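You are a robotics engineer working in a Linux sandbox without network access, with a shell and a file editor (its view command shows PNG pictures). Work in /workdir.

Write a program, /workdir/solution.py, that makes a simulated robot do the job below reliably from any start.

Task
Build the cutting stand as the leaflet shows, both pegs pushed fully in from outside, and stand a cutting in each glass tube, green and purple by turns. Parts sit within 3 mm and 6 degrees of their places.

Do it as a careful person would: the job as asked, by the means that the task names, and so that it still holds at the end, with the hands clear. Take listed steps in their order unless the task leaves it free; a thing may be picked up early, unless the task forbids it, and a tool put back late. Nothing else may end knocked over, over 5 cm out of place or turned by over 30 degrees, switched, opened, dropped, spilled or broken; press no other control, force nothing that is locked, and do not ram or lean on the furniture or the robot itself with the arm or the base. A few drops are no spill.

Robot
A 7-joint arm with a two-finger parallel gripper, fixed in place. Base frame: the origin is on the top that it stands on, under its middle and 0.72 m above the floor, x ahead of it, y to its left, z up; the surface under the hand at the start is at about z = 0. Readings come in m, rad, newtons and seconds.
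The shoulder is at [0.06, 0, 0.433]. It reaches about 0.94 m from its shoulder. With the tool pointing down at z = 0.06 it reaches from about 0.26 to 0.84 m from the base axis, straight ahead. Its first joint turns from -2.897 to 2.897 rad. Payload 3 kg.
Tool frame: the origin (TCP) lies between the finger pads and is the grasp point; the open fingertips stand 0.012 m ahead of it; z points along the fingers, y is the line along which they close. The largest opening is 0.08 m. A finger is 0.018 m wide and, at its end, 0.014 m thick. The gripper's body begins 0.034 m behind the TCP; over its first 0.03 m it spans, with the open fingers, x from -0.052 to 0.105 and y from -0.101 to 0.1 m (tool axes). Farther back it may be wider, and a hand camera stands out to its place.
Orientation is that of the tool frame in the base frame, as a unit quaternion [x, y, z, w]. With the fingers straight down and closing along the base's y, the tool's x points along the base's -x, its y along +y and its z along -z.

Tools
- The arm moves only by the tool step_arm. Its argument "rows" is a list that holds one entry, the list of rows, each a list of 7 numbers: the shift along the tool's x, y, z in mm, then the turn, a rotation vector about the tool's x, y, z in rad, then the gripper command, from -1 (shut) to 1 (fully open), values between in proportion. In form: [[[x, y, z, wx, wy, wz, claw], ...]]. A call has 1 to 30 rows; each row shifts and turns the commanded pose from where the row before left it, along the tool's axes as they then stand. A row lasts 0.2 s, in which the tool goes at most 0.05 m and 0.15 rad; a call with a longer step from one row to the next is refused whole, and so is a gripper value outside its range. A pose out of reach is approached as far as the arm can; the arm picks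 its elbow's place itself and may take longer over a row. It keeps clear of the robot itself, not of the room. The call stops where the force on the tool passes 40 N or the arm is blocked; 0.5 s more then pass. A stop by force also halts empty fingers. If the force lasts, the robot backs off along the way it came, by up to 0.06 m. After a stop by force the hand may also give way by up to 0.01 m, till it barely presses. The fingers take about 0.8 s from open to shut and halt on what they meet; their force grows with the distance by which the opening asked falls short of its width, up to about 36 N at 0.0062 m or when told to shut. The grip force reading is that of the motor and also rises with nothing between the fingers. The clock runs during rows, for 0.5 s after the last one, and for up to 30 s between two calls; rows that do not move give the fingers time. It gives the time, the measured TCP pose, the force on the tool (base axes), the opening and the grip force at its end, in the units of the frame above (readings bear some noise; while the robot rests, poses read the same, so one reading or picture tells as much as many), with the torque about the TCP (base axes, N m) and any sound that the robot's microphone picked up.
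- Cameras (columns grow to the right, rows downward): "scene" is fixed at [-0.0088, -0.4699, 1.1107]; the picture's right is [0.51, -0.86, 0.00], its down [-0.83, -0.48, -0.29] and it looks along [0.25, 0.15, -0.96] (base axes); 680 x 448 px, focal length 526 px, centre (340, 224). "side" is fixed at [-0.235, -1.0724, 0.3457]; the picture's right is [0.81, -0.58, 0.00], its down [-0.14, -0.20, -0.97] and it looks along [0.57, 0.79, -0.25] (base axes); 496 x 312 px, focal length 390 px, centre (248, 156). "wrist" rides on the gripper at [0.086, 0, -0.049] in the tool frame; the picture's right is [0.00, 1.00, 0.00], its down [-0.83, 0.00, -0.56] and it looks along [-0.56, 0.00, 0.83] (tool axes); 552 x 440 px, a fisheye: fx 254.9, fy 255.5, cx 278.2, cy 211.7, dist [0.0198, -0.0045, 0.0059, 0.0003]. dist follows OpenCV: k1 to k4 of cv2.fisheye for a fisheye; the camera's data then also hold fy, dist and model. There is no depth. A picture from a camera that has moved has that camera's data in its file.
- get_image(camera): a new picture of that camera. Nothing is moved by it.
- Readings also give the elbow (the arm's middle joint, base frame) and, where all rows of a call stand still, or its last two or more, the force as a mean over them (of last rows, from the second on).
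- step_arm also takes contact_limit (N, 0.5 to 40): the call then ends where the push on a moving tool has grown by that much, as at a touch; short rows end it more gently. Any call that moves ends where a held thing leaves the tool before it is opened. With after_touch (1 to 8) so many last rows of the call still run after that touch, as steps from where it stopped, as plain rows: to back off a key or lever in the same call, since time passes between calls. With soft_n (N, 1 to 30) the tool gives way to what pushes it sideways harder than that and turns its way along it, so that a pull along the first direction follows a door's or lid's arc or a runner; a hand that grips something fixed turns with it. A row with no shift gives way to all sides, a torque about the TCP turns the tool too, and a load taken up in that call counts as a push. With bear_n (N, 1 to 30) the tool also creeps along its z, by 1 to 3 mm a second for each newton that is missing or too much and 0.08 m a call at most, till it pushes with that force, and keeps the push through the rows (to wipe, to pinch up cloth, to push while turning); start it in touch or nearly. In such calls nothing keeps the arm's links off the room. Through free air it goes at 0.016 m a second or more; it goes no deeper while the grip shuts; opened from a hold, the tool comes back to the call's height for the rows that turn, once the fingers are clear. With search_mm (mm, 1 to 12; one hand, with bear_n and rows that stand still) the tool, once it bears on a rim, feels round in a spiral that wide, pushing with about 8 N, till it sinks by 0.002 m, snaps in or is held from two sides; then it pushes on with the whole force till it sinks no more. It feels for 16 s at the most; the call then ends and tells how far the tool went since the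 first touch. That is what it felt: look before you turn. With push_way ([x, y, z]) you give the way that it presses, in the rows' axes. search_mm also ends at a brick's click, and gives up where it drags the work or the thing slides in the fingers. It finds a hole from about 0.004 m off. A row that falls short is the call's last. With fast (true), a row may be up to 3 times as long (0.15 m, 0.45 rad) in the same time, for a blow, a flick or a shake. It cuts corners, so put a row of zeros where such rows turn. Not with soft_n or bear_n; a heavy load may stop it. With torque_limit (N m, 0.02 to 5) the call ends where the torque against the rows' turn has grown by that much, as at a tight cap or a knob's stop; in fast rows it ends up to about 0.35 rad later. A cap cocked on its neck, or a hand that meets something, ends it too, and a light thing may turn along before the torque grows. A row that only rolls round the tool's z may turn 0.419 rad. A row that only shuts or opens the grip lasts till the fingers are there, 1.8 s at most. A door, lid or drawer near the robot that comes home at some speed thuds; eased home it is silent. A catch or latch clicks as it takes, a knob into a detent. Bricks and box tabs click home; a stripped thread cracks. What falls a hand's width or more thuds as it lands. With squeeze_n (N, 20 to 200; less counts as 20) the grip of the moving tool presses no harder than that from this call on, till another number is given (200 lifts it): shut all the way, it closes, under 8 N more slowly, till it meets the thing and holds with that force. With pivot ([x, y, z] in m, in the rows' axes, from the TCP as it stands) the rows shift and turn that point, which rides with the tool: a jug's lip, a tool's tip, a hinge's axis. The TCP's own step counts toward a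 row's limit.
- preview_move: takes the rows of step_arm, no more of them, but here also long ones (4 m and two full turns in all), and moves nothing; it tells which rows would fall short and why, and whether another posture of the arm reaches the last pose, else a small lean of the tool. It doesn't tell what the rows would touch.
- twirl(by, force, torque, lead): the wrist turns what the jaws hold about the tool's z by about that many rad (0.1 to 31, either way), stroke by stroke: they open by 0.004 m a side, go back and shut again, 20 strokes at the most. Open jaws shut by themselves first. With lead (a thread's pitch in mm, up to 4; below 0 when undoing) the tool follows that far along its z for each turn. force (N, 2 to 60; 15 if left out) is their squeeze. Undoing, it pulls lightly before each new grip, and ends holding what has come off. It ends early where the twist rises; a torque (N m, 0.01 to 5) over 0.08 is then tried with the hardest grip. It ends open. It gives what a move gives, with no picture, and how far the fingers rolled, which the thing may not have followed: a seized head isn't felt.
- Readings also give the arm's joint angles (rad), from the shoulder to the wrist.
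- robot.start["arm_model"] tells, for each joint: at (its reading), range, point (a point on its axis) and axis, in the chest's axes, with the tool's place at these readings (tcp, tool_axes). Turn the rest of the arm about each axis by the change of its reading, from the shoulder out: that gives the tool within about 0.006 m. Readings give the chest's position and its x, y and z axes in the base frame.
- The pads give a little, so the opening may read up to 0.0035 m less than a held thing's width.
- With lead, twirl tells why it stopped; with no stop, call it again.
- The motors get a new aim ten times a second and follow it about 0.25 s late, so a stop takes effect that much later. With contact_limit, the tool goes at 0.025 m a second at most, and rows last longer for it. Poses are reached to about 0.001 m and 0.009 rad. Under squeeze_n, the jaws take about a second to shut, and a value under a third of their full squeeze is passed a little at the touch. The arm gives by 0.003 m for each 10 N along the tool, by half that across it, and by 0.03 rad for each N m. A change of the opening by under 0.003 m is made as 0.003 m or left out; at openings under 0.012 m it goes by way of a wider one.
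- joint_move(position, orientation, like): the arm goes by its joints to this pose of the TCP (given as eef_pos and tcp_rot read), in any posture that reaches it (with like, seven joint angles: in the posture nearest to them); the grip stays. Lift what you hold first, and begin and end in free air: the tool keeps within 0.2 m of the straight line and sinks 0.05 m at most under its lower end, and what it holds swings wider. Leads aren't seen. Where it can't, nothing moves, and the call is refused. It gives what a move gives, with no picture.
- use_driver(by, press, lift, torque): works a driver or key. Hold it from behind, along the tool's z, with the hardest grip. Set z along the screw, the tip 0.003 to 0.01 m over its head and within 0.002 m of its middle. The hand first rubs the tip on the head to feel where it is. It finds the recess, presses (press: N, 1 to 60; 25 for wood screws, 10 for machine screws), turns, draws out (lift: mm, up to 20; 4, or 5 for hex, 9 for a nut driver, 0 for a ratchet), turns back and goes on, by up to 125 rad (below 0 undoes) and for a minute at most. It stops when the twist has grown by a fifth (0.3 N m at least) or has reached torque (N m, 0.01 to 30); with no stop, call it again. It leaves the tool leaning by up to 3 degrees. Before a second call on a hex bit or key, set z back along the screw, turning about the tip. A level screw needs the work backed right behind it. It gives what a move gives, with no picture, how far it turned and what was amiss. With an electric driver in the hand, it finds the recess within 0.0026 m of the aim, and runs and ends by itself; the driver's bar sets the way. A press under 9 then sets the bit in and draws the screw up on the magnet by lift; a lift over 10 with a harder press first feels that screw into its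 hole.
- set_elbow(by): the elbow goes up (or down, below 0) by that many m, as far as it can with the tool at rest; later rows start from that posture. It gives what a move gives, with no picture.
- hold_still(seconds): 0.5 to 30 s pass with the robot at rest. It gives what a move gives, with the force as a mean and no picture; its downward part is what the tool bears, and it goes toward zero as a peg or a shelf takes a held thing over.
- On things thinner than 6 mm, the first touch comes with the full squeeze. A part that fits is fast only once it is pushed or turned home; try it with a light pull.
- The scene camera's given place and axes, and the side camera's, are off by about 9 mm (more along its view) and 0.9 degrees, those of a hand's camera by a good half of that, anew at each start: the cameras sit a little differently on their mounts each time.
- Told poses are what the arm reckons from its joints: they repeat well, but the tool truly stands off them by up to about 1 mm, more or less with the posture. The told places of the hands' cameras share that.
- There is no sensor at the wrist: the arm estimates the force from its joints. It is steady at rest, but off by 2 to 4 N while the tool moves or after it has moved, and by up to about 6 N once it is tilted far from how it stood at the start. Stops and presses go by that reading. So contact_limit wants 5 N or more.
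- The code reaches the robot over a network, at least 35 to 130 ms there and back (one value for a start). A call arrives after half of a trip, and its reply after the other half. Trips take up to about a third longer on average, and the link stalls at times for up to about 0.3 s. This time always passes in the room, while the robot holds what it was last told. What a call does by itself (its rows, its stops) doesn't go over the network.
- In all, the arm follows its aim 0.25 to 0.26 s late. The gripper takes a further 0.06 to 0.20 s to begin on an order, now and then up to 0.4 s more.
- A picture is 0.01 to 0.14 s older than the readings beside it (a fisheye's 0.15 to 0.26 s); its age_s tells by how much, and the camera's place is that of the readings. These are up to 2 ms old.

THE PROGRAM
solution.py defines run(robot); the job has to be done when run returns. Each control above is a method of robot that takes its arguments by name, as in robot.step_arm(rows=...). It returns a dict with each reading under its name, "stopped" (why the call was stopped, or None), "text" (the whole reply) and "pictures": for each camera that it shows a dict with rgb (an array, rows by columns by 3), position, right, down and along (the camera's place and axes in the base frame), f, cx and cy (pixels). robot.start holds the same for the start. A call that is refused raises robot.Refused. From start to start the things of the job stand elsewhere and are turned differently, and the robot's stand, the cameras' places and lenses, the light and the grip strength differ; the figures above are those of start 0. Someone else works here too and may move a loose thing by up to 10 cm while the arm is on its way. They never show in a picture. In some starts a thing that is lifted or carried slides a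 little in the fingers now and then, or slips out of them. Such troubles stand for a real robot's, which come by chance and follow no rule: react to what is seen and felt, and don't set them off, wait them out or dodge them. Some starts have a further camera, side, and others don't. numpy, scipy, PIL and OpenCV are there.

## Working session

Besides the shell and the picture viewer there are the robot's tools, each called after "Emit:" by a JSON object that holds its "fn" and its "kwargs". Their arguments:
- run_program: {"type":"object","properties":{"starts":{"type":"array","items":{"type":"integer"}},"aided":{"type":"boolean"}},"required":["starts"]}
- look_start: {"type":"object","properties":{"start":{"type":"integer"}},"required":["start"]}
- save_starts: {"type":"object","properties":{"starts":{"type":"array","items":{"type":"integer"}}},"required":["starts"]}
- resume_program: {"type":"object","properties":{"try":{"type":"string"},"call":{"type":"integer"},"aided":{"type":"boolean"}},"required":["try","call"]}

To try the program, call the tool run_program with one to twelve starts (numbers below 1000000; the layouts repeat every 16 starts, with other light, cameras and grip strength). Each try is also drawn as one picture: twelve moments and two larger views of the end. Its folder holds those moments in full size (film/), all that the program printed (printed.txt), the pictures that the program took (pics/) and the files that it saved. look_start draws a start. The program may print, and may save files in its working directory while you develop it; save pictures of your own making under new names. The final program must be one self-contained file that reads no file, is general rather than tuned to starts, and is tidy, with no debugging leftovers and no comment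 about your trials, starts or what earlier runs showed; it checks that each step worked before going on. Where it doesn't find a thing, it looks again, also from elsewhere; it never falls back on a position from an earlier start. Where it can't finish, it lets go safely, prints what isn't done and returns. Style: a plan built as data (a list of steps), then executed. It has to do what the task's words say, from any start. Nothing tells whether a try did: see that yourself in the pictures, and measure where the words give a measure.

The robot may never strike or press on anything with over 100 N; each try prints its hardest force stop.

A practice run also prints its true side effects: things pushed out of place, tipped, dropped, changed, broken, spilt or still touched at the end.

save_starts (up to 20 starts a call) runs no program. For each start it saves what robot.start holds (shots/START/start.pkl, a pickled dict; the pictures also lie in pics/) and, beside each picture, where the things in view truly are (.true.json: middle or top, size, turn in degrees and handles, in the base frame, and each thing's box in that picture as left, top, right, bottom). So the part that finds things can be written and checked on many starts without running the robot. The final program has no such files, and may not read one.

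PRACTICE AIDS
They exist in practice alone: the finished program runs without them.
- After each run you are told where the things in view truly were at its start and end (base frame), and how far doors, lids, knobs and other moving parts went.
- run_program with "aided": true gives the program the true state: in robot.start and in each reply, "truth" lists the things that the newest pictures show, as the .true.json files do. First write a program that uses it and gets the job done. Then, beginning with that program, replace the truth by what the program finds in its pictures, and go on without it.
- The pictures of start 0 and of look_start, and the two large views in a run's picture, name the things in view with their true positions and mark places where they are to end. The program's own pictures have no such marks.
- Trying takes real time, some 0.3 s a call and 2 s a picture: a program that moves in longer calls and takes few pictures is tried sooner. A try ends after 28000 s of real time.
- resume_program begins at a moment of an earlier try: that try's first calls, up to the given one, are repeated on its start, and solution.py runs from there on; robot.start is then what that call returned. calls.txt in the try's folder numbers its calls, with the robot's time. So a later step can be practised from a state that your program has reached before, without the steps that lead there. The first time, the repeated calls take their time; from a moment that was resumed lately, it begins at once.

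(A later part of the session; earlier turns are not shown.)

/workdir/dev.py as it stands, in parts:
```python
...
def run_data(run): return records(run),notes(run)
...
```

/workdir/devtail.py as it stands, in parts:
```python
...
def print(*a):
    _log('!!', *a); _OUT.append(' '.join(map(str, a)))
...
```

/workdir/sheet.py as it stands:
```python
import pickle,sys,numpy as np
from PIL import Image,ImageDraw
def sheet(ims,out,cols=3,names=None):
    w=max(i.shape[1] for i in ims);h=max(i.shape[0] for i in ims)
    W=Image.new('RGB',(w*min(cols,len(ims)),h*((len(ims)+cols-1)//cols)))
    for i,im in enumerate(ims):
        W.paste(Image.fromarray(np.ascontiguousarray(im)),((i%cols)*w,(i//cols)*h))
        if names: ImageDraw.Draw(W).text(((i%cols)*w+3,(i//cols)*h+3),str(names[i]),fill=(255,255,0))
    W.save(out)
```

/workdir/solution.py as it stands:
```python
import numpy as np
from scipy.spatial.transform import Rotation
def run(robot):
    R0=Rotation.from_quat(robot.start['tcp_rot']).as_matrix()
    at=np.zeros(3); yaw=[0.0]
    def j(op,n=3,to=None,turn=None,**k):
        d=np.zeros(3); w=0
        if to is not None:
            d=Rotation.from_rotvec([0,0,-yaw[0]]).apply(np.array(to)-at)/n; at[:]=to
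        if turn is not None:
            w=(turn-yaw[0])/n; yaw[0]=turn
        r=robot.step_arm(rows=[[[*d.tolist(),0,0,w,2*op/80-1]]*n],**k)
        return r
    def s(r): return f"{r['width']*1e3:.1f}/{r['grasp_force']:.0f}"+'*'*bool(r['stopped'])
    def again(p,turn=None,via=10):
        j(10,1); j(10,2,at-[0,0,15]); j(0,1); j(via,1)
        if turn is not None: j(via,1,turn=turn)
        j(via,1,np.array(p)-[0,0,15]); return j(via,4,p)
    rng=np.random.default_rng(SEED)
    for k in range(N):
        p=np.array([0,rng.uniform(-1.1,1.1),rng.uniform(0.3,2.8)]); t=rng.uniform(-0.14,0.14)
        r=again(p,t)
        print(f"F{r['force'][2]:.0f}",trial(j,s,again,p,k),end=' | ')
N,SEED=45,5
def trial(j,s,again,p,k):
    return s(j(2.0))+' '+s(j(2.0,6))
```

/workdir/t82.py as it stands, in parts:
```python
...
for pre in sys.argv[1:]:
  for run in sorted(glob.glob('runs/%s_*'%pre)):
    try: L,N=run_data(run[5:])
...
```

```bash
cd /workdir && for r in runs/03[6-9]* runs/04* runs/05[0-3]*; do echo "== $r $(wc -l < $r/solution.py)"; head -c 1100 $r/printed.txt | cut -c1-260; done 2>/dev/null | head -170
```

```text
== runs/036_start3014 10
[0.112, 0.8035, 0.0235] 0.0094
0.002 {'squeeze_n': 200} 716.8 0.0022 40.6 [-0.8, -0.4, 1.3] stopped in row 3: the held thing left the tool; the commanded pose is now the measured one 459, 0.483, 1.431]
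elbow: [0.167, 0.303, 0.3741]
joints allow a turn about the tool's z of: [0.698, -5.061]
chest position: [-0.0, 0.0001, 0.433]
chest axes: [[1.0, 0.0, 0.0], [0.0, 1.0, 0.0], [0.0, 0.0, 1.0]]
stopped in row 3: the held thing left the tool; the commanded pose is now the measured one
0.002 {} 718.0 0.0016 39.1 [-0.9, -0.4, 1.2] None 
0.002 {} 719.2 0.0014 37.9 [-0.8, -0.4, 1.2] None 
== runs/037_start3014 10
0.002 (0, 0, 0) {'squeeze_n': 20} 716.8 0.0022 40.6 [-0.8, -0.4, 1.3] stopped in row 3: the held thing left the tool; the commanded pose is now the measured one
0.002 (0, 0, 0) {} 718.0 0.0016 39.1 [-0.9, -0.4, 1.2] None
0.002 (0, 0, 0) {} 719.2 0.0014 37.9 [-0.8, -0.4, 1.2] None
0.002 (0, 0, -4) {} 721.7 0.0014 37.5 [-0.9, -0.1, 1.0] None
== runs/038_start3014 18
0.016 (0, 0, 0) {} 716.6 0.016 0.0 [-1.7, 1.3, 3.3] None
0.002 (0, 0, 0) {} 718.5 0.0032 6.6 [-0.9, -0.4, 1.0] None
0.002 (0, 0, 0) {} 719.6 0.0034 7.9 [-0.8, -0.4, 1.0] None
0.016 (0, 0, 0) {} 721.0 0.016 0.0 [-2.7, 0.7, 2.6] None
0.01 (0, 0, 0) {} 722.4 0.0101 0.0 [-1.2, -0.3, 1.2] None
0.003 (0, 0, 0) {} 723.7 0.0038 7.0 [-1.0, -0.4, 1.7] None
0.003 (0, 0, 0) {} 724.9 0.0038 6.5 [-1.0, -0.5, 1.6] None
0.01 (0, 0, 0) {} 726.3 0.0094 0.0 [-1.2, -0.4, 1.2] None
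0.004 (0, 0, 0) {} 728.1 0.0041 4.0 [-1.2, -0.5, 1.4] stopped in row 3: the held thing left the tool; the commanded pose is now the measured one
0.004 (0, 0, 0) {} 729.2 0.004 3.8 [-1.3, -0.6, 1.4] None
0.01 (0, 0, 0) {} 730.6 0.0101 0.0 [-1.3, -0.5, 1.2] None
0.0025 (0, 0, 0) {} 732.0 0.0038 7.5 [-1.3, -0.7, 1.5] None
0.0025 (0, 0, 0) {} 733.1 0.0036 7.0 [-1.3, -0.5, 1.5] None
== runs/039_start3014 13
0.002 0.01 10.4>3.1/0 10.1>2.0/0 9.7>1.6/0 10.1>2.0/0 10.1>2.0/0 10.1>2.0/0 10.1>2.0/0
0.002 0.012 11.5>1.3/0 12.2>2.3/0 12.4>2.9/0 12.1>2.0/0 12.1>2.0/0 12.1>2.0/0 12.1>2.0/0
0.002 0.016 16.2>2.5/0 16.6>2.9/0 15.8>1.8/0 16.0>2.0/0 16.0>2.0/0 16.0>2.0/0 16.0>2.0/0
0.0025 0.01 10.4>3.1/0 10.1>2.0/0 9.7>1.6/0 10.1>2.0/0 10.1>2.0/0 10.1>2.0/0 10.1>2.0/0
0.0025 0.012 11.9>2.0/0 11.9>1.6/0 11.7>3.4/0 12.1>2.0/0 12.1>2.0/0 12.1>2.0/0 12.1>2.0/0
0.0025 0.016 15.8>2.0/0 15.8>1.6/0 15.7>3.4/0 16.0>2.0/0 16.0>2.0/0 16.0>2.0/0 16.0>2.0/0
0.003 0.01 9.2>2.3/0 10.4>2.9/0 9.7>3.4/0 10.1>2.0/0 10.1>2.0/0 10.1>2.0/0 10.1>2.0/0
0.003 0.012 11.5>3.1/0 12.1>2.2/0 12.1>2.2/0 12.1>2.0/0 12.1>2.0/0 12.1>2.0/0 12.1>2.0/0
0.003 0.016 16.2>2.5/0 16.6>3.1/0 16.0>2.0/0 16.0>2.0/0 16.0>2.0/0 16.0>2.0/0 16.0>2.0/0
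0.0035 0.01 10.4>3.1/0 10.1>4.0/0 9.7>3.8/0 10.1>4.0/0 10.1>4.0/0 10.1>4.0/0 10.1>4.0/0
0.0035 0.012 11.7>3.4/0 12.4>2.9/0 11.9>3.8/0 12.1>4.0/0 12.1>4.0/0 12.1>4.0/0 12.1>4.0/0
0.0035 0.016 16.4>2.9/0 15.8>3.8/0 15.8>3.4/0 16.0>4.0/0 16.0>4.0/0 16.0>4.0/0 16.0>4.0/0
== runs/040_start3014 11
0.002 (0, 0, 0) {'squeeze_n': 200} 716.4 0.0022 39.9 [-0.5, 0.4, 2.8] None
0.0016 38.7
0.002 (0, 0, 0) {} 718.4 0.0016 38.6 [-0.9, -0.4, 1.2] stopped in row 1: the held thing left the tool; the commanded pose is now the measured one
0.002 (0, 0, 0) {} 719.2 0.0014 38.2 [-0.9, -0.4, 1.2] None
0.002 (0, 0, 0) {} 720.4 0.0014 37.9 [-0.8, -0.4, 1.3] None
0.002 (0, 0, -4) {} 722.9 0.0014 37.1 [-0.6, -0.6, 0.8] None
== runs/041_start3014 9
0.01 (0, 0, -5) {} 717.4 0.0094 0.0 [-0.1, -0.6, 1.0] None
0.002 (0, 0, 0) {'squeeze_n': 200} 718.8 0.0027 0.1 [-0.2, -0.6, 1.1] None
0.0027 0.0
0.002 (0, 0, 0) {} 721.1 0.0027 0.0 [-0.1, -0.6, 1.1] None
== runs/042_start3014 19
0.002 0.01 10.1>2.7/43 10.1>2.5/42 9.2>3.4/7 10.4>2.2/40 10.1>2.9/2 10.4>2.2/43 10.1>3.4/6 10.4>3.1/4 10.3>3.2/4 10.3>2.0/43 9.7>3.1/6 10.1>2.7/3 9.7>3.1/6 10.3>2.7/4 9.7>3.1/7 10.1>2.7/3 9.9>3.1/5 10.1>3.1/4 10.1>1.8/43 9.5>3.1/5 10.1>3.1/5 10.1>2.7/4
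0.002 0.016 16.0>3.1/5 16.0>3.1/5 16.0>2.3/2 16.7>3.1/6 16.0>3.1/5 16.0>2.9/3 15.8>3.1/5 16.0>3.1/5 16.0>2.9/3 15.8>3.1/5 16.0>1.4/43 16.4>2.5/4 15.7>3.1/8 16.0>3.1/4 17.1>1.4/43 16.4>2.5/2 15.7>2.9/6 15.8>2.9/6 15.8>2.9/4 15.8>3.1/5 15.8>3.1/5 16.0>3.1/4
0.003 0.01 10.1>3.1/4 10.1>3.1/4 10.1>3.1/4 9.9>4.0/0 9.7>3.8/0 9.7>2.9/3 9.7>2.9/3 9.7>2.9/2 9.7>2.9/3 9.7>2.9/2 9.7>2.9/3 9.7>2.9/3 9.7>2.9/3 9.5>3.4/1 10.4>3.2/2 10.3>3.2/3 10.3>3.1/3 10.1>3.1/4 10.1>3.1/4 10.1>3.1/4 10.1>4.0/0 9.9>3.8/0
0.003 0.016 16.0>3.1/4 16.0>3.1/5 16.0>3.1/4 15.1>3.1/4 14.9>3.1/4 16.0>4.0/0 16.0>4.0/0 15.8>3.8/0 15.8>3.8/0 15.7>2.9/3 15.8>2.9/4 15.8>4.0/0 15.8>3.8/0 15.8>3.1/4 16.0>3.1/4 16.0>3.1/3 16.0>4.0/0 15.8>3.8/0 15.8>2.0/43 15.7>2.9/3 15.8>3.8/0 15.8>3.1/2
== runs/043_start3014 21
0 2 ([0.1119, 0.8034, 0.0229], [-1.2, -0.8, 4.0]) 11.0>2.5/42 9.4>3.2/7 8.6>3.4/10 8.8>2.7/43 11.3>3.1/9 12.1>3.2/6 10.3>2.9/10 11.2>2.0/43 11.0>3.1/6 12.1>2.9/4 11.0>3.2/5 8.5>3.1/3 11.2>2.9/3 10.1>2.5/3
0 3.5 ([0.112, 0.8034, 0.0212], [-1.0, -1.2, 1.5]) 11.5>3.2/9 10.3>1.8/43 11.9>3.1/6 11.2>1.6/43 9.4>2.0/43 9.7>2.9/7 9.9>3.1/6 10.1>1.6/43 11.7>2.9/7 11.0>3.1/5 11.0>3.1/5 10.1>1.6/44 11.7>3.1/7 12.1>3.1/5
12 3 ([0.1037, 0.813, 0.0207], [-0.7, -0.8, 0.5]) 11.2>1.6/43 11.5>3.1/7 11.0>3.2/5 10.3>2.0/43 9.2>2.5/3 11.7>3.1/7 11.0>2.9/4 9.7>2.9/5 10.8>2.9/5 11.9>2.9/5 11.9>3.1/5 9.9>2.9/5 11.0>3.1/5 9.9>3.1/5
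12 1.5 ([0.1031, 0.8132, 0.0226], [-0.4, -0.6, 0.6]) 9.9>2.7/4 9.5>2.5/6 10.6>2.5/6 11.5>2.5/6 9.2>2.2/3 10.4>2.5/6 9.2>2.5/4 11.5>2.5/6 11.5>2.5/6 9.2>2.5/3 11.7>2.7/6 9.5>2.5/7 9.2>2.5/3 9.4>2.5/5
12 0 ([0.1027, 0.8131, 0.0231], [-0.5, -0.6, 0.8]) 9.4>2.7/4 11.9>2.7/4 9.4>2.7/7 9.4>2.9/4 9.5>2.5/6 9.2>2.5/4 9.4>2.9/4 10.8>2.7/5 9.5>2.7/5 10.8>2.7/5 9.4>2.7/5 11.7>2.7/6 9.4>2.7/5 9.4>2.9/4
0 0 ([0.1102, 0.8036, 0.0239], [-0.5, -0.7, 1.7]) 10.4>3.1/9 12.1>1.6/43 10.6>2.9/7 11.9>3.1
== runs/044_start3014 21
24 0 ([0.1271, 0.8223, 0.0244], [-1.8, -4.2, 7.3]) 11.0>3.8/8(0.9) 8.8>3.8/8(1.0) 9.2>2.0/43(2.0) 9.7>3.1/7(1.0) 11.0>3.2/6(1.2) 12.1>3.4/6(0.9) 10.1>1.6/43(1.3) 11.3>2.0/0(1.1) 11.0>1.6/0(1.0) 11.5>3.1/0(1.0) 10.8>1.6/0(0.9) 9.2>2.3/0(1.0) 11.2>2.3/0(1.0) 8.6
12 0 ([0.1208, 0.8133, 0.0245], [-0.4, 0.3, 1.4]) 10.3>2.3/0(0.9) 8.6>1.4/0(1.0) 11.3>2.9/0(1.0) 10.8>1.6/0(0.9) 10.6>1.3/0(1.0) 10.3>2.5/0(1.0) 11.5>1.1/0(0.9) 12.1>2.2/0(1.0) 11.2>2.3/0(1.1) 11.3>2.7/0(1.0) 10.6>1.4/0(0.8) 10.4>2.9/0(0.9) 9.7>1.6/0(1.0) 11.5
6 0 ([0.1163, 0.8085, 0.0254], [0.2, 0.5, 0.3]) 9.7>1.4/0(0.9) 10.4>2.9/0(1.0) 11.0>1.6/0(1.0) 9.5>3.1/0(0.9) 9.9>2.0/0(1.0) 11.9>1.8/0(0.9) 9.5>1.1/0(1.0) 11.2>2.3/0(1.0) 8.5>3.1/0(1.3) 12.1>2.0/0(1.0) 11.0>2.0/0(1.0) 9.9>1.8/0(0.9) 11.9>1.6/0(1.0) 9.4>2.7/0(
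0 0 ([0.11
== runs/045_start3014 20
16 0 ([0.4669, 0.2677, 0.0233], [-0.6, -1.1, 1.2]) 3.4/10(1.6) 3.4/10(1.8) 3.8/11(1.4) 3.8/10(1.4) 3.8/11(1.3) 3.4/10(1.9) 3.4/7(2.2) 1.6/42(2.5)* 2.7/7(1.4) 2.7/6(1.6) 2.7/6(1.3) 2.9/6(1.4) 2.9/6(1.3) 2.9/5(1.4) 2.9/5(1.4) 2.9/4(1.3) 2.9/5(1.4) 2.9/5(1.4) 2.9
10 0 ([0.4667, 0.2672, 0.0245], [-0.6, -0.8, 0.5]) 2.7/7(1.4) 2.9/3(1.1)* 2.0/43(1.1)* 2.9/4(1.4) 2.9/5(1.4) 2.9/6(1.4) 3.1/6(1.3) 1.6/43(1.3)* 1.6/43(1.3)* 3.1/8(1.4) 3.6/7(1.4) 2.7/3(1.1)* 3.1/8(1.4) 3.2/6(1.4) 1.6/42(1.1)* 3.1/5(1.3) 1.4/43(1.2)* 2.9/5(1.4)
10 -1.5 ([0.4658, 0.2659, 0.026], [0.0, -0.6, 1.3]) 3.1/5(1.4) 1.4/43(1.2)* 1.4/43(1.2)* 2.9/5(1.4) 2.9/6(1.6) 2.9/6(1.4) 2.7/7(1.4) 1.4/43(1.4)* 1.3/43(2.3) 2.3/5(2.1) 2.5/5(1.4) 2.5/4(1.0)* 2.3/3(1.1)* 2.5/5(1.1)* 2.3/4(1.1)* 2.3/6(1.6) 2.5/5(1.4) 2.5/5(1.5)
10 -3 ([0.4652, 0.2645, 0.0273], [-0.4, -0.9, 1.6]) 2.5/4(1.8) 2.3/6(1.4) 2.5/4(1.6) 2.3/2(1.1)* 2.3/6(1.4) 2.5/3(1.9) 2.
== runs/046_start3014 19
120 4.1/6 4.1/8 4.0/8 3.4/6* 4.0/8 3.2/6* 4.1/6 4.0/8 4.0/1* 4.0/7 4.0/0* 3.8/8 3.4/6* 4.0/1* 4.1/1* 4.1/1* 4.1/0* 4.0/7 3.2/5* 4.1/5 3.8/7 4.1/1* 4.0/8 4.0/1* 3.8/8 4.0/0* 3.8/7 3.2/6* 4.1/1* 3.4/6* 4.1/5 3.8/7 3.2/5* 4.1/5 3.8/7 4.1/1* 3.8/7 4.1/1* 3.6/1* 3.
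== runs/047_start3014 20
24 6.8>3.4/10(2.1) 6.8>3.4/10(2.1) 6.8>3.8/11(1.8) 7.4>3.8/11(1.5) 6.8>3.8/10(1.6) 7.4>3.8/11(1.5) 7.4>3.8/11(1.5) 7.0>3.4/10(1.7) 7.0>3.4/10(2.0) 5.8>4.0/11(1.8) 6.8>3.8/10(1.6) 7.4>3.4/9(1.8) 7.0>3.4/10(2.0) 6.8>3.8/11(1.9) 7.2>3.4/10(2.0) 6.8>3.8/12(1.3) 7.
== runs/048_start3014 19
1 9.4>2.0/39(1.7)*
== runs/049_start3014 19
1 9.4>2.2/43(1.8)
== runs/050_start3014 12
0.002 (0, 0, 0.1) {} 716.4 0.0022 40.2 [-0.5, 0.4, 2.8] None
717.5 0.0018 39.7
718.5 0.0016 38.5
0.002 (0, 0, -0.1) {} 719.0 0.0016 38.3 [-0.8, -0.4, 1.2] stopped in row 1: the held thing left the tool; the commanded pose is now the measured one
0.002 (0, 0, -0.1) {} 719.8 0.0014 37.9 [-0.9, -0.4, 1.3] None
0.002 (0, 0, 0) {} 720.9 0.0014 37.8 [-0.8, -0.4, 1.3] None
0.002 (0, 0, -4) {} 723.5 0.0014 37.4 [-0.2, -0.4, 0.7] None
== runs/051_start3014 13
0.01 (0, 0, -2) {} 715.6 0.0094 0.0 [-1.2, -0.2, 0.9] None
0.002 (0, 0, 2) {} 716.9 0.0025 42.3 [-0.2, 0.1, 1.3] None
717.9 0.002 40.2
719.0 0.0016 38.5
0.002 (0, 0, -2) {} 719.5 0.0016 38.2 [-0.2, 0.1, 1.2] stopped in row 1: the held thing left the tool; the commanded pose is now the measured one
0.002 (0, 0, -2) {} 720.2 0.0014 38.2 [-0.4, 0.8, 1.8] None
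0.002 (0, 0, 0) {} 721.4 0.0014 37.6 [-0.6, 0.6, 1.8] None
0.002 (0, 0, -4) {} 724.0 0.0014 37.9 [-0.9, -0.8, 0.8] None
== runs/052_start3014 20
40 10.1>3.8/8(1.3) 10.1>3.8/7(1.4) 10.1>3.8/7(1.4) 16.0>3.8/8(1.4) 10.1>3.8/7(1.4) 10.1>3.8/7(1.4) 10.1>3.8/8(1.4) 16.0>3.8/8(1.3) 10.1>3.8/8(1.3) 9.9>3.2/6(1.2)* 10.1>3.8/7(1.4) 16.0>3.8/7(1.4) 10.1>3.8/8(1.4) 10.1>3.6/8(1.3) 10.1>3.8/7(1.3) 15.8>4.0/1(1.1)* 
== runs/053_start3014 20
60 16.0>4.0/9(1.4) 16.0>4.0/8(1.3) 16.0>4.0/9(1.3) 10.1>4.0/9(1.3) 16.0>4.0/9(1.5) 16.0>4.0/9(1.4) 16.0>4.0/8(1.4) 10.1>4.0/8(1.4) 16.0>4.0/9(1.4) 16.0>4.0/9(1.4) 16.0>4.0/8(1.4) 10.1>4.0/8(1.4) 16.0>4.0/8(1.3) 16.0>4.0/8(1.3) 16.0>4.0/8(1.4) 10.1>4.0/9(1.4) 1
```

```bash
cd /workdir && for r in 046 052 053; do cat runs/${r}_start3014/solution.py; cat runs/${r}_start3014/printed.txt; echo; done; cat runs/042_start3014/solution.py; cat runs/047_start3014/printed.txt
```

```text
import numpy as np
from scipy.spatial.transform import Rotation
def run(robot):
    R=Rotation.from_quat(robot.start['tcp_rot']).as_matrix()
    def j(op,n=3,d=(0,0,0),**k):
        d=(np.array(d)@R/n).tolist()
        r=robot.step_arm(rows=[[[*d,0,0,0,2*op/0.08-1]]*n+([[0,0,0,0,0,0,2*op/0.08-1]]*2 if any(d) else [])],**k)
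        return r['width'],r['grasp_force'],r['eef_pos'],r['force'],r['time_s'],r['stopped']
    rng=np.random.default_rng(1)
    out=[]
    for k in range(N):
        w,b=trial(j,rng,k)
        out.append(f"{b[0]*1e3:.1f}/{b[1]:.0f}"+'*'*bool(b[5]))
        if b[1]>25: break
    print(len(out),' '.join(out))
N=120
def trial(j,rng,k):
    w=j((rng.choice([10,16])+rng.uniform(-1,1))*1e-3,3)
    return w,j(0.003,3,squeeze_n=200)
120 4.1/6 4.1/8 4.0/8 3.4/6* 4.0/8 3.2/6* 4.1/6 4.0/8 4.0/1* 4.0/7 4.0/0* 3.8/8 3.4/6* 4.0/1* 4.1/1* 4.1/1* 4.1/0* 4.0/7 3.2/5* 4.1/5 3.8/7 4.1/1* 4.0/8 4.0/1* 3.8/8 4.0/0* 3.8/7 3.2/6* 4.1/1* 3.4/6* 4.1/5 3.8/7 3.2/5* 4.1/5 3.8/7 4.1/1* 3.8/7 4.1/1* 3.6/1* 3.6/0* 3.6/1* 3.8/1* 2.9/2 3.4/6 3.8/4 3.6/1* 3.8/1* 3.6/5 3.4/5 3.6/3 3.4/1* 3.1/4 3.4/4 3.6/4 3.6/1* 3.4/5 3.2/2* 3.4/3 3.2/6 3.2/2* 3.1/0* 3.4/4 2.9/0* 3.4/5 3.8/3 3.4/4 3.4/1* 3.2/2* 3.8/3 3.2/2* 3.6/3 3.4/4 3.6/4 3.6/2* 3.4/5 3.2/2* 3.4/5 3.6/4 3.4/1* 3.4/4 3.8/3 3.4/1* 3.6/2* 3.4/5 3.2/3 3.4/4 3.4/2 3.6/3 3.4/2* 3.8/3 3.4/3 3.2/2* 3.4/3 3.2/1* 2.7/4 3.2/2 3.6/4 3.2/0* 3.6/3 3.1/1* 3.6/4 3.4/2* 3.2/2* 3.6/4 3.1/4 3.4/5 12.2/1 3.2/4 3.6/4 3.4/2* 3.4/2* 3.4/2* 4.0/0 3.4/2 3.6/3 3.4/4 3.8/3 3.6/3 3.4/2* 3.1/2

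import numpy as np
from scipy.spatial.transform import Rotation
def run(robot):
    R=Rotation.from_quat(robot.start['tcp_rot']).as_matrix()
    def j(ops,d=(0,0,0),**k):
        d=(np.array(d)@R/len(ops)).tolist()
        r=robot.step_arm(rows=[[[*d,0,0,0,2*op/80-1] for op in ops]],**k)
        return r['width'],r['grasp_force'],r['eef_pos'],r['force'],r['time_s'],r['stopped']
    rng=np.random.default_rng(1)
    out=[]
    for k in range(N):
        w,b=trial(j,rng,k)
        out.append(f"{w[0]*1e3:.1f}>{b[0]*1e3:.1f}/{b[1]:.0f}({b[4]-w[4]:.1f})"+'*'*bool(b[5]))
        if b[1]>25: break
    print(len(out),' '.join(out))
N=40
def trial(j,rng,k):
    via=(10,16)[k%4==3]
    j([10]*3); j([10]*2,(0,0,15)); j([0]); j([via]); w=j([via]*3,(0,0,-15))
    return w,j([2.9]*3)
40 10.1>3.8/8(1.3) 10.1>3.8/7(1.4) 10.1>3.8/7(1.4) 16.0>3.8/8(1.4) 10.1>3.8/7(1.4) 10.1>3.8/7(1.4) 10.1>3.8/8(1.4) 16.0>3.8/8(1.3) 10.1>3.8/8(1.3) 9.9>3.2/6(1.2)* 10.1>3.8/7(1.4) 16.0>3.8/7(1.4) 10.1>3.8/8(1.4) 10.1>3.6/8(1.3) 10.1>3.8/7(1.3) 15.8>4.0/1(1.1)* 10.1>3.8/8(1.3) 10.1>3.6/8(1.3) 10.1>3.8/7(1.3) 15.8>4.1/2(1.3)* 10.1>3.6/7(1.3) 10.1>3.8/8(1.4) 10.1>3.6/7(1.4) 16.0>3.8/7(1.4) 10.1>3.6/7(1.4) 10.1>3.8/7(1.4) 9.9>4.0/2(1.3)* 16.0>3.2/6(1.4) 10.1>3.6/6(1.4) 10.1>3.6/8(1.3) 10.1>3.6/7(1.3) 16.0>3.6/6(1.4) 10.1>3.6/6(1.4) 9.9>3.4/5(2.3) 10.1>3.6/7(1.4) 16.0>3.6/7(1.4) 10.1>3.6/7(1.4) 10.1>3.6/7(1.4) 10.1>3.6/7(1.4) 16.0>2.2/1(1.5)

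import numpy as np
from scipy.spatial.transform import Rotation
def run(robot):
    R=Rotation.from_quat(robot.start['tcp_rot']).as_matrix()
    def j(ops,d=(0,0,0),**k):
        d=(np.array(d)@R/len(ops)).tolist()
        r=robot.step_arm(rows=[[[*d,0,0,0,2*op/80-1] for op in ops]],**k)
        return r['width'],r['grasp_force'],r['eef_pos'],r['force'],r['time_s'],r['stopped']
    rng=np.random.default_rng(1)
    out=[]
    for k in range(N):
        w,b=trial(j,rng,k)
        out.append(f"{w[0]*1e3:.1f}>{b[0]*1e3:.1f}/{b[1]:.0f}({b[4]-w[4]:.1f})"+'*'*bool(b[5]))
        if b[1]>25: break
    print(len(out),' '.join(out))
N=60
def trial(j,rng,k):
    via=(16,10)[k%4==3]
    j([via]*3); j([via]*2,(0,0,15)); j([0]*3); j([via]*3); w=j([via]*3,(0,0,-15))
    return w,j([2.7]*3)
60 16.0>4.0/9(1.4) 16.0>4.0/8(1.3) 16.0>4.0/9(1.3) 10.1>4.0/9(1.3) 16.0>4.0/9(1.5) 16.0>4.0/9(1.4) 16.0>4.0/8(1.4) 10.1>4.0/8(1.4) 16.0>4.0/9(1.4) 16.0>4.0/9(1.4) 16.0>4.0/8(1.4) 10.1>4.0/8(1.4) 16.0>4.0/8(1.3) 16.0>4.0/8(1.3) 16.0>4.0/8(1.4) 10.1>4.0/9(1.4) 16.0>4.0/8(1.4) 16.0>4.0/9(1.4) 16.0>4.0/8(1.4) 10.1>4.0/8(1.4) 16.0>4.0/8(1.6) 16.0>3.8/8(1.3) 16.0>3.8/8(1.5) 10.1>3.8/8(1.4) 16.0>3.8/7(1.4) 16.0>3.8/8(1.4) 16.0>3.8/7(1.4) 10.1>3.8/8(1.4) 16.0>3.8/7(1.4) 16.0>3.8/7(1.4) 16.0>3.8/8(1.4) 10.1>3.8/7(1.4) 16.0>3.8/7(1.6) 16.0>3.8/8(1.3) 16.0>3.8/8(1.3) 10.1>3.8/7(1.4) 16.0>3.8/8(1.4) 16.0>3.8/7(1.4) 16.0>3.8/8(1.4) 10.1>3.8/8(1.2) 16.0>4.0/8(1.4) 16.0>3.8/8(1.4) 16.0>3.8/8(1.5) 10.1>3.8/8(1.4) 16.0>3.8/8(1.4) 16.0>4.0/8(1.4) 16.0>3.8/7(1.4) 10.1>3.8/8(1.4) 16.0>3.8/8(1.4) 16.0>3.8/7(1.6) 16.0>4.0/8(1.3) 10.1>4.0/8(1.3) 16.0>4.0/9(1.3) 16.0>3.8/8(1.3) 16.0>3.8/8(1.4) 10.1>3.8/8(1.4) 16.0>4.0/8(1.4) 16.0>4.0/9(1.4) 16.0>4.0/9(1.4) 10.1>4.0/8(1.4)

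import numpy as np
def run(robot):
    def j(op,n=3,d=(0,0,0),**k):
        r=robot.step_arm(rows=[[[*d,0,0,0,2*op/0.08-1]]*n],**k)
        return r['width'],r['grasp_force']
    rng=np.random.default_rng(0)
    j(0.010,3,(0,0,-15))
    for target in (0.002,0.003):
        for via in (0.010,0.016):
            out=[]
            for k in range(22):
                first=0.0 if k<2 else rng.uniform(0.013,0.04)
                j(first,1); j(via,1)
                a=j(via,3,(0,0,15))
                b=j(target,1,squeeze_n=200)
                j(0.012,1)
                j(0.012,3,(0,0,-15))
                out.append(f"{a[0]*1e3:.1f}>{b[0]*1e3:.1f}/{b[1]:.0f}")
            print(target,via,' '.join(out))
24 6.8>3.4/10(2.1) 6.8>3.4/10(2.1) 6.8>3.8/11(1.8) 7.4>3.8/11(1.5) 6.8>3.8/10(1.6) 7.4>3.8/11(1.5) 7.4>3.8/11(1.5) 7.0>3.4/10(1.7) 7.0>3.4/10(2.0) 5.8>4.0/11(1.8) 6.8>3.8/10(1.6) 7.4>3.4/9(1.8) 7.0>3.4/10(2.0) 6.8>3.8/11(1.9) 7.2>3.4/10(2.0) 6.8>3.8/12(1.3) 7.4>3.4/10(1.9) 6.8>3.2/10(2.2) 6.7>3.4/9(2.2) 6.8>3.4/8(2.2) 5.9>3.4/8(2.7) 7.0>3.4/10(1.9) 6.7>3.4/7(2.3) 6.8>2.2/43(2.4)
```

```bash
cd /workdir && cat > xt.py <<'E'
import numpy as np
from scipy.spatial.transform import Rotation
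def run(robot):
    R=Rotation.from_quat(robot.start['tcp_rot']).as_matrix()
    T=[robot.start['time_s']]
    def j(op,n=3,d=(0,0,0),**k):
        d=(np.array(d)@R/n).tolist()
        r=robot.step_arm(rows=[[[*d,0,0,0,2*op/80-1]]*n],**k); T.append(r['time_s'])
        return r
    def s(r,t0): return f"{r['time_s']-t0:.2f}:{r['width']*1e3:.1f}/{r['grasp_force']:.0f}"+'*'*bool(r.get('stopped'))
    def watch(op,m=10):
        t0=T[-1]; out=[s(j(op,1,(0,0,0.01)),t0)]
        for _ in range(m):
            r=robot.get_image(camera='scene'); out.append(s(r,t0)); T.append(r['time_s'])
        print(op,' '.join(out))
    trial(j,s,watch,robot)
E
cat xt.py > solution.py; cat >> solution.py <<'E'
def trial(j,s,watch,robot):
    watch(2.7,12); watch(2.7,4)
    for a in (2.0,2.7):
        j(10); j(10,3,(0,0,15)); j(0); j(10); j(10,3,(0,0,-15)); watch(a,12); watch(a,4); watch(a,2)
    j(10); j(10,10,(0,0,150))
    for a in (2.7,2.0):
        j(0); j(79); j(79); watch(a,14); watch(a,3)
    watch(3.6,10); watch(3.6,3); watch(2.0,10); watch(2.0,3)
E
```

```text
(no output)
```

Emit:
{"fn": "resume_program", "kwargs": {"try": "054_start20011", "call": 603}}

```text
start 20011: the program crashed; ended at 1075 s after 2 calls; force stops 0; side effects: cs cutting3 is still touched; picture: runs/066_start20011/film.png
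truly, at the start (base frame, m): cutting stand base middle [0.319, 0.381, 0.011], turned 86.0 degrees; stand end middle [0.198, 0.142, 0.067], turned 85.0 degrees; cross peg middle [0.394, 0.122, 0.015], turned -66.0 degrees; stand end middle [0.278, 0.134, 0.067], turned 85.0 degrees; cross peg middle [0.35, 0.126, 0.015], turned -66.0 degrees; lower rail middle [0.274, 0.044, 0.02], turned 175.0 degrees; top rail middle [0.266, -0.043, 0.02], turned 175.0 degrees; glass tube middle [0.336, 0.591, 0.066], turned 92.0 degrees; mint cutting middle [0.219, 0.587, 0.086], turned 92.0 degrees; glass tube middle [0.334, 0.641, 0.066], turned 92.0 degrees; inch plant cutting middle [0.214, 0.736, 0.086], turned 92.0 degrees; glass tube middle [0.332, 0.691, 0.066], turned 92.0 degrees; mint cutting middle [0.217, 0.637, 0.086], turned 92.0 degrees; glass tube middle [0.331, 0.741, 0.066], turned 92.0 degrees; inch plant cutting middle [0.291, 0.772, 0.012], turned 177.0 degrees; glass tube middle [0.329, 0.791, 0.066], turned 92.0 degrees
truly, at the end (base frame, m): cutting stand base middle [0.309, 0.36, 0.011], turned 103.0 degrees; stand end middle [0.337, 0.246, 0.063], turned 103.0 degrees; cross peg middle [0.337, 0.243, 0.106], turned -78.0 degrees; stand end middle [0.282, 0.475, 0.063], turned 104.0 degrees; cross peg middle [0.281, 0.479, 0.106], turned 115.0 degrees; lower rail middle [0.309, 0.361, 0.051], turned -77.0 degrees; top rail middle [0.309, 0.361, 0.093], turned -77.0 degrees; glass tube middle [0.301, 0.4, 0.075], turned -17.0 degrees; mint cutting middle [0.292, 0.435, 0.102], turned -94.0 degrees; glass tube middle [0.291, 0.439, 0.075], turned -11.0 degrees; inch plant cutting middle [0.297, 0.402, 0.102], turned 124.0 degrees; glass tube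 middle [0.309, 0.361, 0.075], turned -62.0 degrees; mint cutting middle [0.309, 0.363, 0.102], turned -164.0 degrees; glass tube middle [0.319, 0.322, 0.075], turned 164.0 degrees; inch plant cutting middle [0.247, 0.761, 0.012], turned 166.0 degrees; glass tube middle [0.327, 0.283, 0.075], turned -46.0 degrees
Traceback (most recent call last):
  File "solution.py", line 16, in run
    trial(j,s,watch,robot)
    ~~~~~^^^^^^^^^^^^^^^^^
  File "solution.py", line 18, in trial
    watch(2.7,12); watch(2.7,4)
    ~~~~~^^^^^^^^
  File "solution.py", line 14, in watch
    r=robot.get_image(camera='scene'); out.append(s(r,t0)); T.append(r['time_s'])
                                                  ~^^^^^^
  File "solution.py", line 10, in s
    def s(r,t0): return f"{r['time_s']-t0:.2f}:{r['width']*1e3:.1f}/{r['grasp_force']:.0f}"+'*'*bool(r.get('stopped'))
                           ~^^^^^^^^^^
KeyError: 'time_s'
```

```bash
cd /workdir && sed -i "s/def s(r,t0): return f\"{r\['time_s'\]-t0:.2f}:/def s(r,t0): return (f\"[{r['time_s']-t0:.1f}]\" if 'time_s' in r else '')+f\"/; s/out.append(s(r,t0)); T.append(r\['time_s'\])/out.append(s(r,t0))/" xt.py solution.py && sed -n 8,16p solution.py
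```

```text
        r=robot.step_arm(rows=[[[*d,0,0,0,2*op/80-1]]*n],**k); T.append(r['time_s'])
        return r
    def s(r,t0): return (f"[{r['time_s']-t0:.1f}]" if 'time_s' in r else '')+f"{r['width']*1e3:.1f}/{r['grasp_force']:.0f}"+'*'*bool(r.get('stopped'))
    def watch(op,m=10):
        t0=T[-1]; out=[s(j(op,1,(0,0,0.01)),t0)]
        for _ in range(m):
            r=robot.get_image(camera='scene'); out.append(s(r,t0))
        print(op,' '.join(out))
    trial(j,s,watch,robot)
```

Emit:
{"fn": "resume_program", "kwargs": {"try": "054_start20011", "call": 603}}

```text
start 20011: the program crashed; ended at 1075 s after 2 calls; force stops 0; side effects: cs cutting3 is still touched; picture: runs/067_start20011/film.png
truly, at the start (base frame, m): cutting stand base middle [0.319, 0.381, 0.011], turned 86.0 degrees; stand end middle [0.198, 0.142, 0.067], turned 85.0 degrees; cross peg middle [0.394, 0.122, 0.015], turned -66.0 degrees; stand end middle [0.278, 0.134, 0.067], turned 85.0 degrees; cross peg middle [0.35, 0.126, 0.015], turned -66.0 degrees; lower rail middle [0.274, 0.044, 0.02], turned 175.0 degrees; top rail middle [0.266, -0.043, 0.02], turned 175.0 degrees; glass tube middle [0.336, 0.591, 0.066], turned 92.0 degrees; mint cutting middle [0.219, 0.587, 0.086], turned 92.0 degrees; glass tube middle [0.334, 0.641, 0.066], turned 92.0 degrees; inch plant cutting middle [0.214, 0.736, 0.086], turned 92.0 degrees; glass tube middle [0.332, 0.691, 0.066], turned 92.0 degrees; mint cutting middle [0.217, 0.637, 0.086], turned 92.0 degrees; glass tube middle [0.331, 0.741, 0.066], turned 92.0 degrees; inch plant cutting middle [0.291, 0.772, 0.012], turned 177.0 degrees; glass tube middle [0.329, 0.791, 0.066], turned 92.0 degrees
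truly, at the end (base frame, m): cutting stand base middle [0.309, 0.36, 0.011], turned 103.0 degrees; stand end middle [0.337, 0.246, 0.063], turned 103.0 degrees; cross peg middle [0.337, 0.243, 0.106], turned -78.0 degrees; stand end middle [0.282, 0.475, 0.063], turned 104.0 degrees; cross peg middle [0.281, 0.479, 0.106], turned 115.0 degrees; lower rail middle [0.309, 0.361, 0.051], turned -77.0 degrees; top rail middle [0.309, 0.361, 0.093], turned -77.0 degrees; glass tube middle [0.301, 0.4, 0.075], turned -17.0 degrees; mint cutting middle [0.292, 0.435, 0.102], turned -94.0 degrees; glass tube middle [0.291, 0.439, 0.075], turned -11.0 degrees; inch plant cutting middle [0.297, 0.402, 0.102], turned 124.0 degrees; glass tube middle [0.309, 0.361, 0.075], turned -62.0 degrees; mint cutting middle [0.309, 0.363, 0.102], turned -164.0 degrees; glass tube middle [0.319, 0.322, 0.075], turned 164.0 degrees; inch plant cutting middle [0.247, 0.761, 0.012], turned 166.0 degrees; glass tube middle [0.327, 0.283, 0.075], turned -46.0 degrees
Traceback (most recent call last):
  File "solution.py", line 16, in run
    trial(j,s,watch,robot)
    ~~~~~^^^^^^^^^^^^^^^^^
  File "solution.py", line 18, in trial
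    watch(2.7,12); watch(2.7,4)
    ~~~~~^^^^^^^^
  File "solution.py", line 14, in watch
    r=robot.get_image(camera='scene'); out.append(s(r,t0))
                                                  ~^^^^^^
  File "solution.py", line 10, in s
    def s(r,t0): return (f"[{r['time_s']-t0:.1f}]" if 'time_s' in r else '')+f"{r['width']*1e3:.1f}/{r['grasp_force']:.0f}"+'*'*bool(r.get('stopped'))
                                                                                ~^^^^^^^^^
KeyError: 'width'
```

```bash
cd /workdir && cat runs/040_start3014/solution.py; cat > t83.py <<'E'
from dev import *
L,N=run_data('063_start20042')
for n in (489,492,493): print(n,L[n][0],[k for k in L[n][2]], L[n][2]['text'][:600],'\n')
E
./py t83.py
```

```text
import numpy as np
def run(robot):
    def j(op,n=3,d=(0,0,0),**k):
        r=robot.step_arm(rows=[[[*d,0,0,0,2*op/0.08-1]]*n],**k)
        print(op,d,k,r['time_s'],r['width'],r['grasp_force'],r['force'],r['stopped'])
    j(0.002,1,squeeze_n=200)
    r=robot.hold_still(seconds=1); print(r['width'],r['grasp_force'])
    j(0.002,1)
    j(0.002,1)
    j(0.002,3)
    j(0.002,10,(0,0,-4))
489 get_image ['stopped', 'text', 'taken', 'pictures'] taken 

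492 step_arm ['stopped', 'text', 'time_s', 'eef_pos', 'tcp_rot', 'force', 'mean force', 'ft_torque', 'width', 'grasp_force', 'joint angles', 'elbow', "joints allow a turn about the tool's z of", 'chest position', 'chest axes', 'pictures'] time_s: 863.1
eef_pos: [0.8488, -0.2012, 0.0281]
tcp_rot: [0.908, 0.392, 0.103, 0.104]
force: [-1.1, -1.0, 1.7]
mean force: [-1.17, -0.97, 1.41]
ft_torque: [0.22, 0.02, 0.04]
width: 0.0041
grasp_force: 7.8
joint angles: [-0.002, 1.541, -0.51, 0.764, 0.667, 0.656, 1.88]
elbow: [0.378, -0.041, 0.3712]
joints allow a turn about the tool's z of: [0.175, -5.934]
chest position: [0.0001, -0.0001, 0.4328]
chest axes: [[1.0, 0.0, 0.0], [0.0, 1.0, 0.0], [0.0, 0.0, 1.0]] 

493 step_arm ['stopped', 'text', 'time_s', 'eef_pos', 'tcp_rot', 'force', 'ft_torque', 'width', 'grasp_force', 'joint angles', 'elbow', "joints allow a turn about the tool's z of", 'chest position', 'chest axes', 'stopped in row 4', 'pictures'] time_s: 865.4
eef_pos: [0.8488, -0.2012, 0.0706]
tcp_rot: [0.908, 0.392, 0.104, 0.104]
force: [-1.8, -1.5, 0.2]
ft_torque: [0.23, -0.06, -0.03]
width: 0.0023
grasp_force: 35.9
joint angles: [0.044, 1.395, -0.508, 0.942, 0.679, 0.642, 1.831]
elbow: [0.385, -0.026, 0.4169]
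joints allow a turn about the tool's z of: [0.349, -6.109]
chest position: [0.0001, -0.0001, 0.4328]
chest axes: [[1.0, 0.0, 0.0], [0.0, 1.0, 0.0], [0.0, 0.0, 1.0]]
stopped in row 4: the held thing left the tool; the commanded pose is now the measured one 
```

```bash
cd /workdir && cat > t84.py <<'E'
from dev import *
import glob,sys,collections
for pre in sys.argv[1:]:
  for run in sorted(glob.glob('runs/%s_*'%pre)):
    try: L,N=run_data(run[5:])
    except Exception as e: continue
    out=[]; full=0; tf=[]
    for n,(name,kw,r) in enumerate(L):
        if name!='step_arm' or isinstance(r,str): continue
        a=(kw['rows'][0][0][6]+1)*40
        if a==0 and kw.get('squeeze_n')==200 and 10<r['width']*1e3<13: full=r['grasp_force']
        if 1<a<5 and 'squeeze_n' in kw: out.append(f"{L[n-1][2].get('width',0)*1e3:.1f}>{r['width']*1e3:.1f}/{r['grasp_force']:.0f}({r['time_s']-L[n-1][2]['time_s']:.1f})")
    print(run[5:].replace('_start',':'),f'F{full:.0f}',' '.join(out))
E
./py t84.py 031 035 054 | cut -c1-200
```

```text
031:16 F37 15.5>3.8/10(1.4) 15.7>3.6/8(1.3) 15.5>4.1/11(1.4) 15.8>3.6/9(1.9) 15.8>3.6/10(2.1)
031:24 F35 14.8>3.6/8(1.9) 15.7>4.1/9(1.3) 16.0>3.6/8(1.9) 15.5>3.6/9(1.4) 15.5>3.8/9(1.4) 10.5>3.5/8(1.6) 15.5>4.2/10(1.4)
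031:28 F25 16.2>3.9/8(1.6) 16.2>3.9/8(1.9) 15.9>3.6/8(1.9) 15.9>3.9/8(2.1) 9.6>3.6/8(1.9) 16.5>3.6/8(2.1)
031:33 F30 16.2>3.8/8(2.2) 16.0>4.0/6(1.6) 15.8>4.0/8(1.4) 15.8>3.8/7(1.3) 15.8>4.2/7(1.4)
031:36 F42 15.9>4.1/11(1.4) 15.9>3.8/10(1.4) 15.7>4.1/12(1.3) 15.7>4.1/11(1.4) 15.9>3.8/10(1.4)
031:37 F26 15.9>4.4/7(1.3) 16.1>4.1/7(1.9) 16.1>3.9/6(1.8) 16.1>4.6/6(1.4) 16.1>3.9/6(1.9)
031:41 F40 17.0>3.8/10(1.9) 16.1>3.8/9(1.9) 15.8>4.1/9(1.4) 15.8>4.1/10(1.4) 9.8>4.3/11(1.3) 16.3>3.1/6(2.0)
031:43 F35 15.1>3.8/8(1.9) 9.2>3.8/9(2.1) 16.5>3.8/8(1.7) 15.9>3.8/7(1.9) 15.9>3.8/8(2.0) 10.0>3.2/8(1.9) 16.5>3.5/8(1.6)
031:45 F37 16.0>3.8/9(1.9) 9.9>3.8/9(1.4) 16.6>3.5/8(1.6) 15.7>4.2/10(1.5) 9.9>3.8/9(1.4) 15.4>4.2/11(1.4) 9.9>3.8/8(1.9) 15.7>3.8/10(1.6)
031:46 F25 16.0>4.0/5(2.2) 10.3>4.3/5(1.6) 16.0>4.0/5(1.5) 16.0>4.5/6(1.6) 16.3>4.0/8(1.9) 10.0>4.3/5(1.9) 16.3>4.0/4(1.4)
035:10009 F30 16.0>3.8/8(2.0) 16.0>3.8/8(1.9) 16.0>3.8/6(1.6) 15.7>4.2/9(1.4) 9.9>4.5/9(1.4) 15.7>3.8/7(1.6)
035:1043 F26 16.2>4.0/6(1.9) 16.1>4.0/6(2.1) 10.0>4.3/6(1.8) 16.1>4.1/8(1.9) 16.1>4.1/5(1.5) 10.0>4.1/6(1.9) 16.0>4.1/7(2.0)
035:11004 F42 16.2>3.5/13(2.1) 15.7>3.5/10(1.9) 16.5>3.8/10(1.9) 15.7>3.5/11(1.9) 15.4>3.5/10(1.9) 10.4>3.5/9(1.6) 16.5>3.5/10(1.6)
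035:12014 F29 16.4>3.8/8(1.9) 16.1>4.2/7(1.6) 16.1>4.6/6(1.8) 10.1>3.8/6(1.9) 16.1>3.8/6(1.9) 15.7>4.2/7(1.5) 9.8>3.8/7(1.4) 15.4>3.8/8(1.3)
035:2018 F35 15.1>3.6/8(1.9) 15.9>4.2/9(1.4) 9.6>3.9/10(1.4) 16.4>3.6/9(1.6) 9.9>3.9/8(1.4) 16.1>3.9/10(2.0) 16.1>3.6/8(2.0) 15.6>3.9/8(1.6)
035:3014 F43 16.0>3.8/12(1.9) 9.4>2.2/41(2.0) 10.1>3.6/11(1.9) 16.6>3.6/7(2.1) 10.1>3.6/6(1.3) 16.4>2.9/4(1.2) 10.1>3.6/13(1.9) 16.2>3.6/11(1.6) 10.1>3.4/7(1.8) 16.4>3.4/7(2.1)
035:4007 F33 15.2>4.0/10(1.9) 16.0>3.6/10(2.2) 15.8>4.0/9(1.6) 9.5>4.0/9(1.4) 15.8>4.0/9(1.4) 15.8>4.0/9(1.4)
035:5002 F45 15.3>3.9/9(1.8) 15.9>3.9/9(1.4) 15.7>4.0/11(1.4) 16.0>3.5/11(1.8) 15.5>3.6/12(1.4)
035:6015 F30 16.0>3.6/10(1.8) 15.6>3.8/9(1.8) 15.8>3.7/7(2.0) 10.4>2.2/0(1.5) 16.1>3.6/9(1.6) 10.0>3.6/10(1.4) 16.2>3.7/9(1.5)
035:7011 F34 10.2>3.7/10(1.9) 15.6>4.2/10(1.4) 15.9>3.7/10(1.9) 9.7>3.7/8(1.9) 15.8>3.7/9(1.9) 15.9>3.6/9(1.9) 10.0>3.4/8(1.9) 15.8>3.7/10(1.9)
035:8005 F45 16.2>3.7/13(1.6) 15.7>3.6/13(1.9) 15.6>3.3/10(1.9) 16.4>3.6/10(2.1) 15.6>3.5/10(1.9)
035:9000 F33 15.0>3.8/8(1.8) 15.7>4.2/9(1.6) 16.1>3.8/8(1.9) 15.7>3.8/10(1.7) 15.7>3.8/8(1.4) 10.5>3.8/10(1.5) 15.7>4.2/9(1.3)
054:20000 F37 16.0>4.2/8(1.4) 16.0>4.2/9(1.4) 16.0>4.0/8(1.5) 16.0>3.9/7(1.4) 16.0>4.3/8(1.4) 10.0>3.8/6(1.4) 16.0>3.8/7(1.4)
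054:20001 F42 16.1>4.1/9(1.4) 16.1>3.9/7(1.4) 16.1>3.9/8(1.3) 16.1>3.7/7(1.5) 16.1>3.9/9(1.4)
054:20004 F38 15.9>4.3/8(1.3) 15.9>4.1/8(1.3) 15.9>4.3/8(1.4) 15.9>4.3/8(1.4) 15.9>4.1/7(1.3)
054:20006 F41 16.0>4.1/8(1.3) 9.9>3.7/7(1.5) 16.0>3.7/8(1.4) 9.9>3.7/7(1.3) 16.0>4.1/8(1.4) 9.9>3.7/7(1.3) 16.0>3.7/7(1.6) 9.9>3.7/6(2.2) 16.0>3.7/7(1.4)
054:20011 F34 16.0>4.1/7(2.0) 10.1>4.0/7(1.9) 16.0>4.3/8(1.3) 16.0>4.1/7(1.4) 16.0>4.0/6(1.3) 10.1>2.5/29(1.5) 16.0>3.6/5(1.4)
054:20013 F25 16.0>4.0/5(1.4) 10.0>4.3/6(1.4) 16.0>4.0/5(1.3) 16.0>4.0/6(1.3) 10.1>4.2/5(1.4) 16.0>4.6/6(1.3) 16.0>4.3/6(1.3) 16.0>4.3/6(1.4)
054:20018 F36 16.0>4.1/7(1.4) 10.1>4.0/7(1.4) 16.0>4.0/6(1.4) 16.0>4.0/7(1.4) 10.1>4.0/7(1.4) 16.0>4.0/7(1.4) 10.1>4.1/7(1.4) 16.0>4.0/8(1.9)
054:20021 F42 16.1>4.4/10(1.4) 16.1>4.4/9(1.3) 16.1>3.7/8(1.4) 16.1>4.1/8(1.3) 16.1>3.9/8(1.4)
054:20023 F26 
054:20028 F21 16.0>4.4/5(1.4) 16.0>4.4/5(1.4) 16.0>4.4/5(1.5) 16.0>4.4/5(1.4) 10.1>4.4/5(1.3) 16.0>4.4/5(1.4)
054:20030 F24 16.1>4.6/6(1.4) 9.9>4.1/6(2.1) 16.1>4.6/6(1.4) 16.1>4.6/6(1.4) 9.9>4.4/5(1.5) 16.1>4.1/4(1.4) 9.9>4.4/6(1.4) 16.1>4.4/5(1.4)
054:20031 F24 16.0>4.4/5(1.4) 16.0>4.4/6(1.6) 16.0>4.4/6(1.6) 9.9>4.1/5(1.4) 16.0>4.1/6(1.5) 16.0>4.1/5(1.4)
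```

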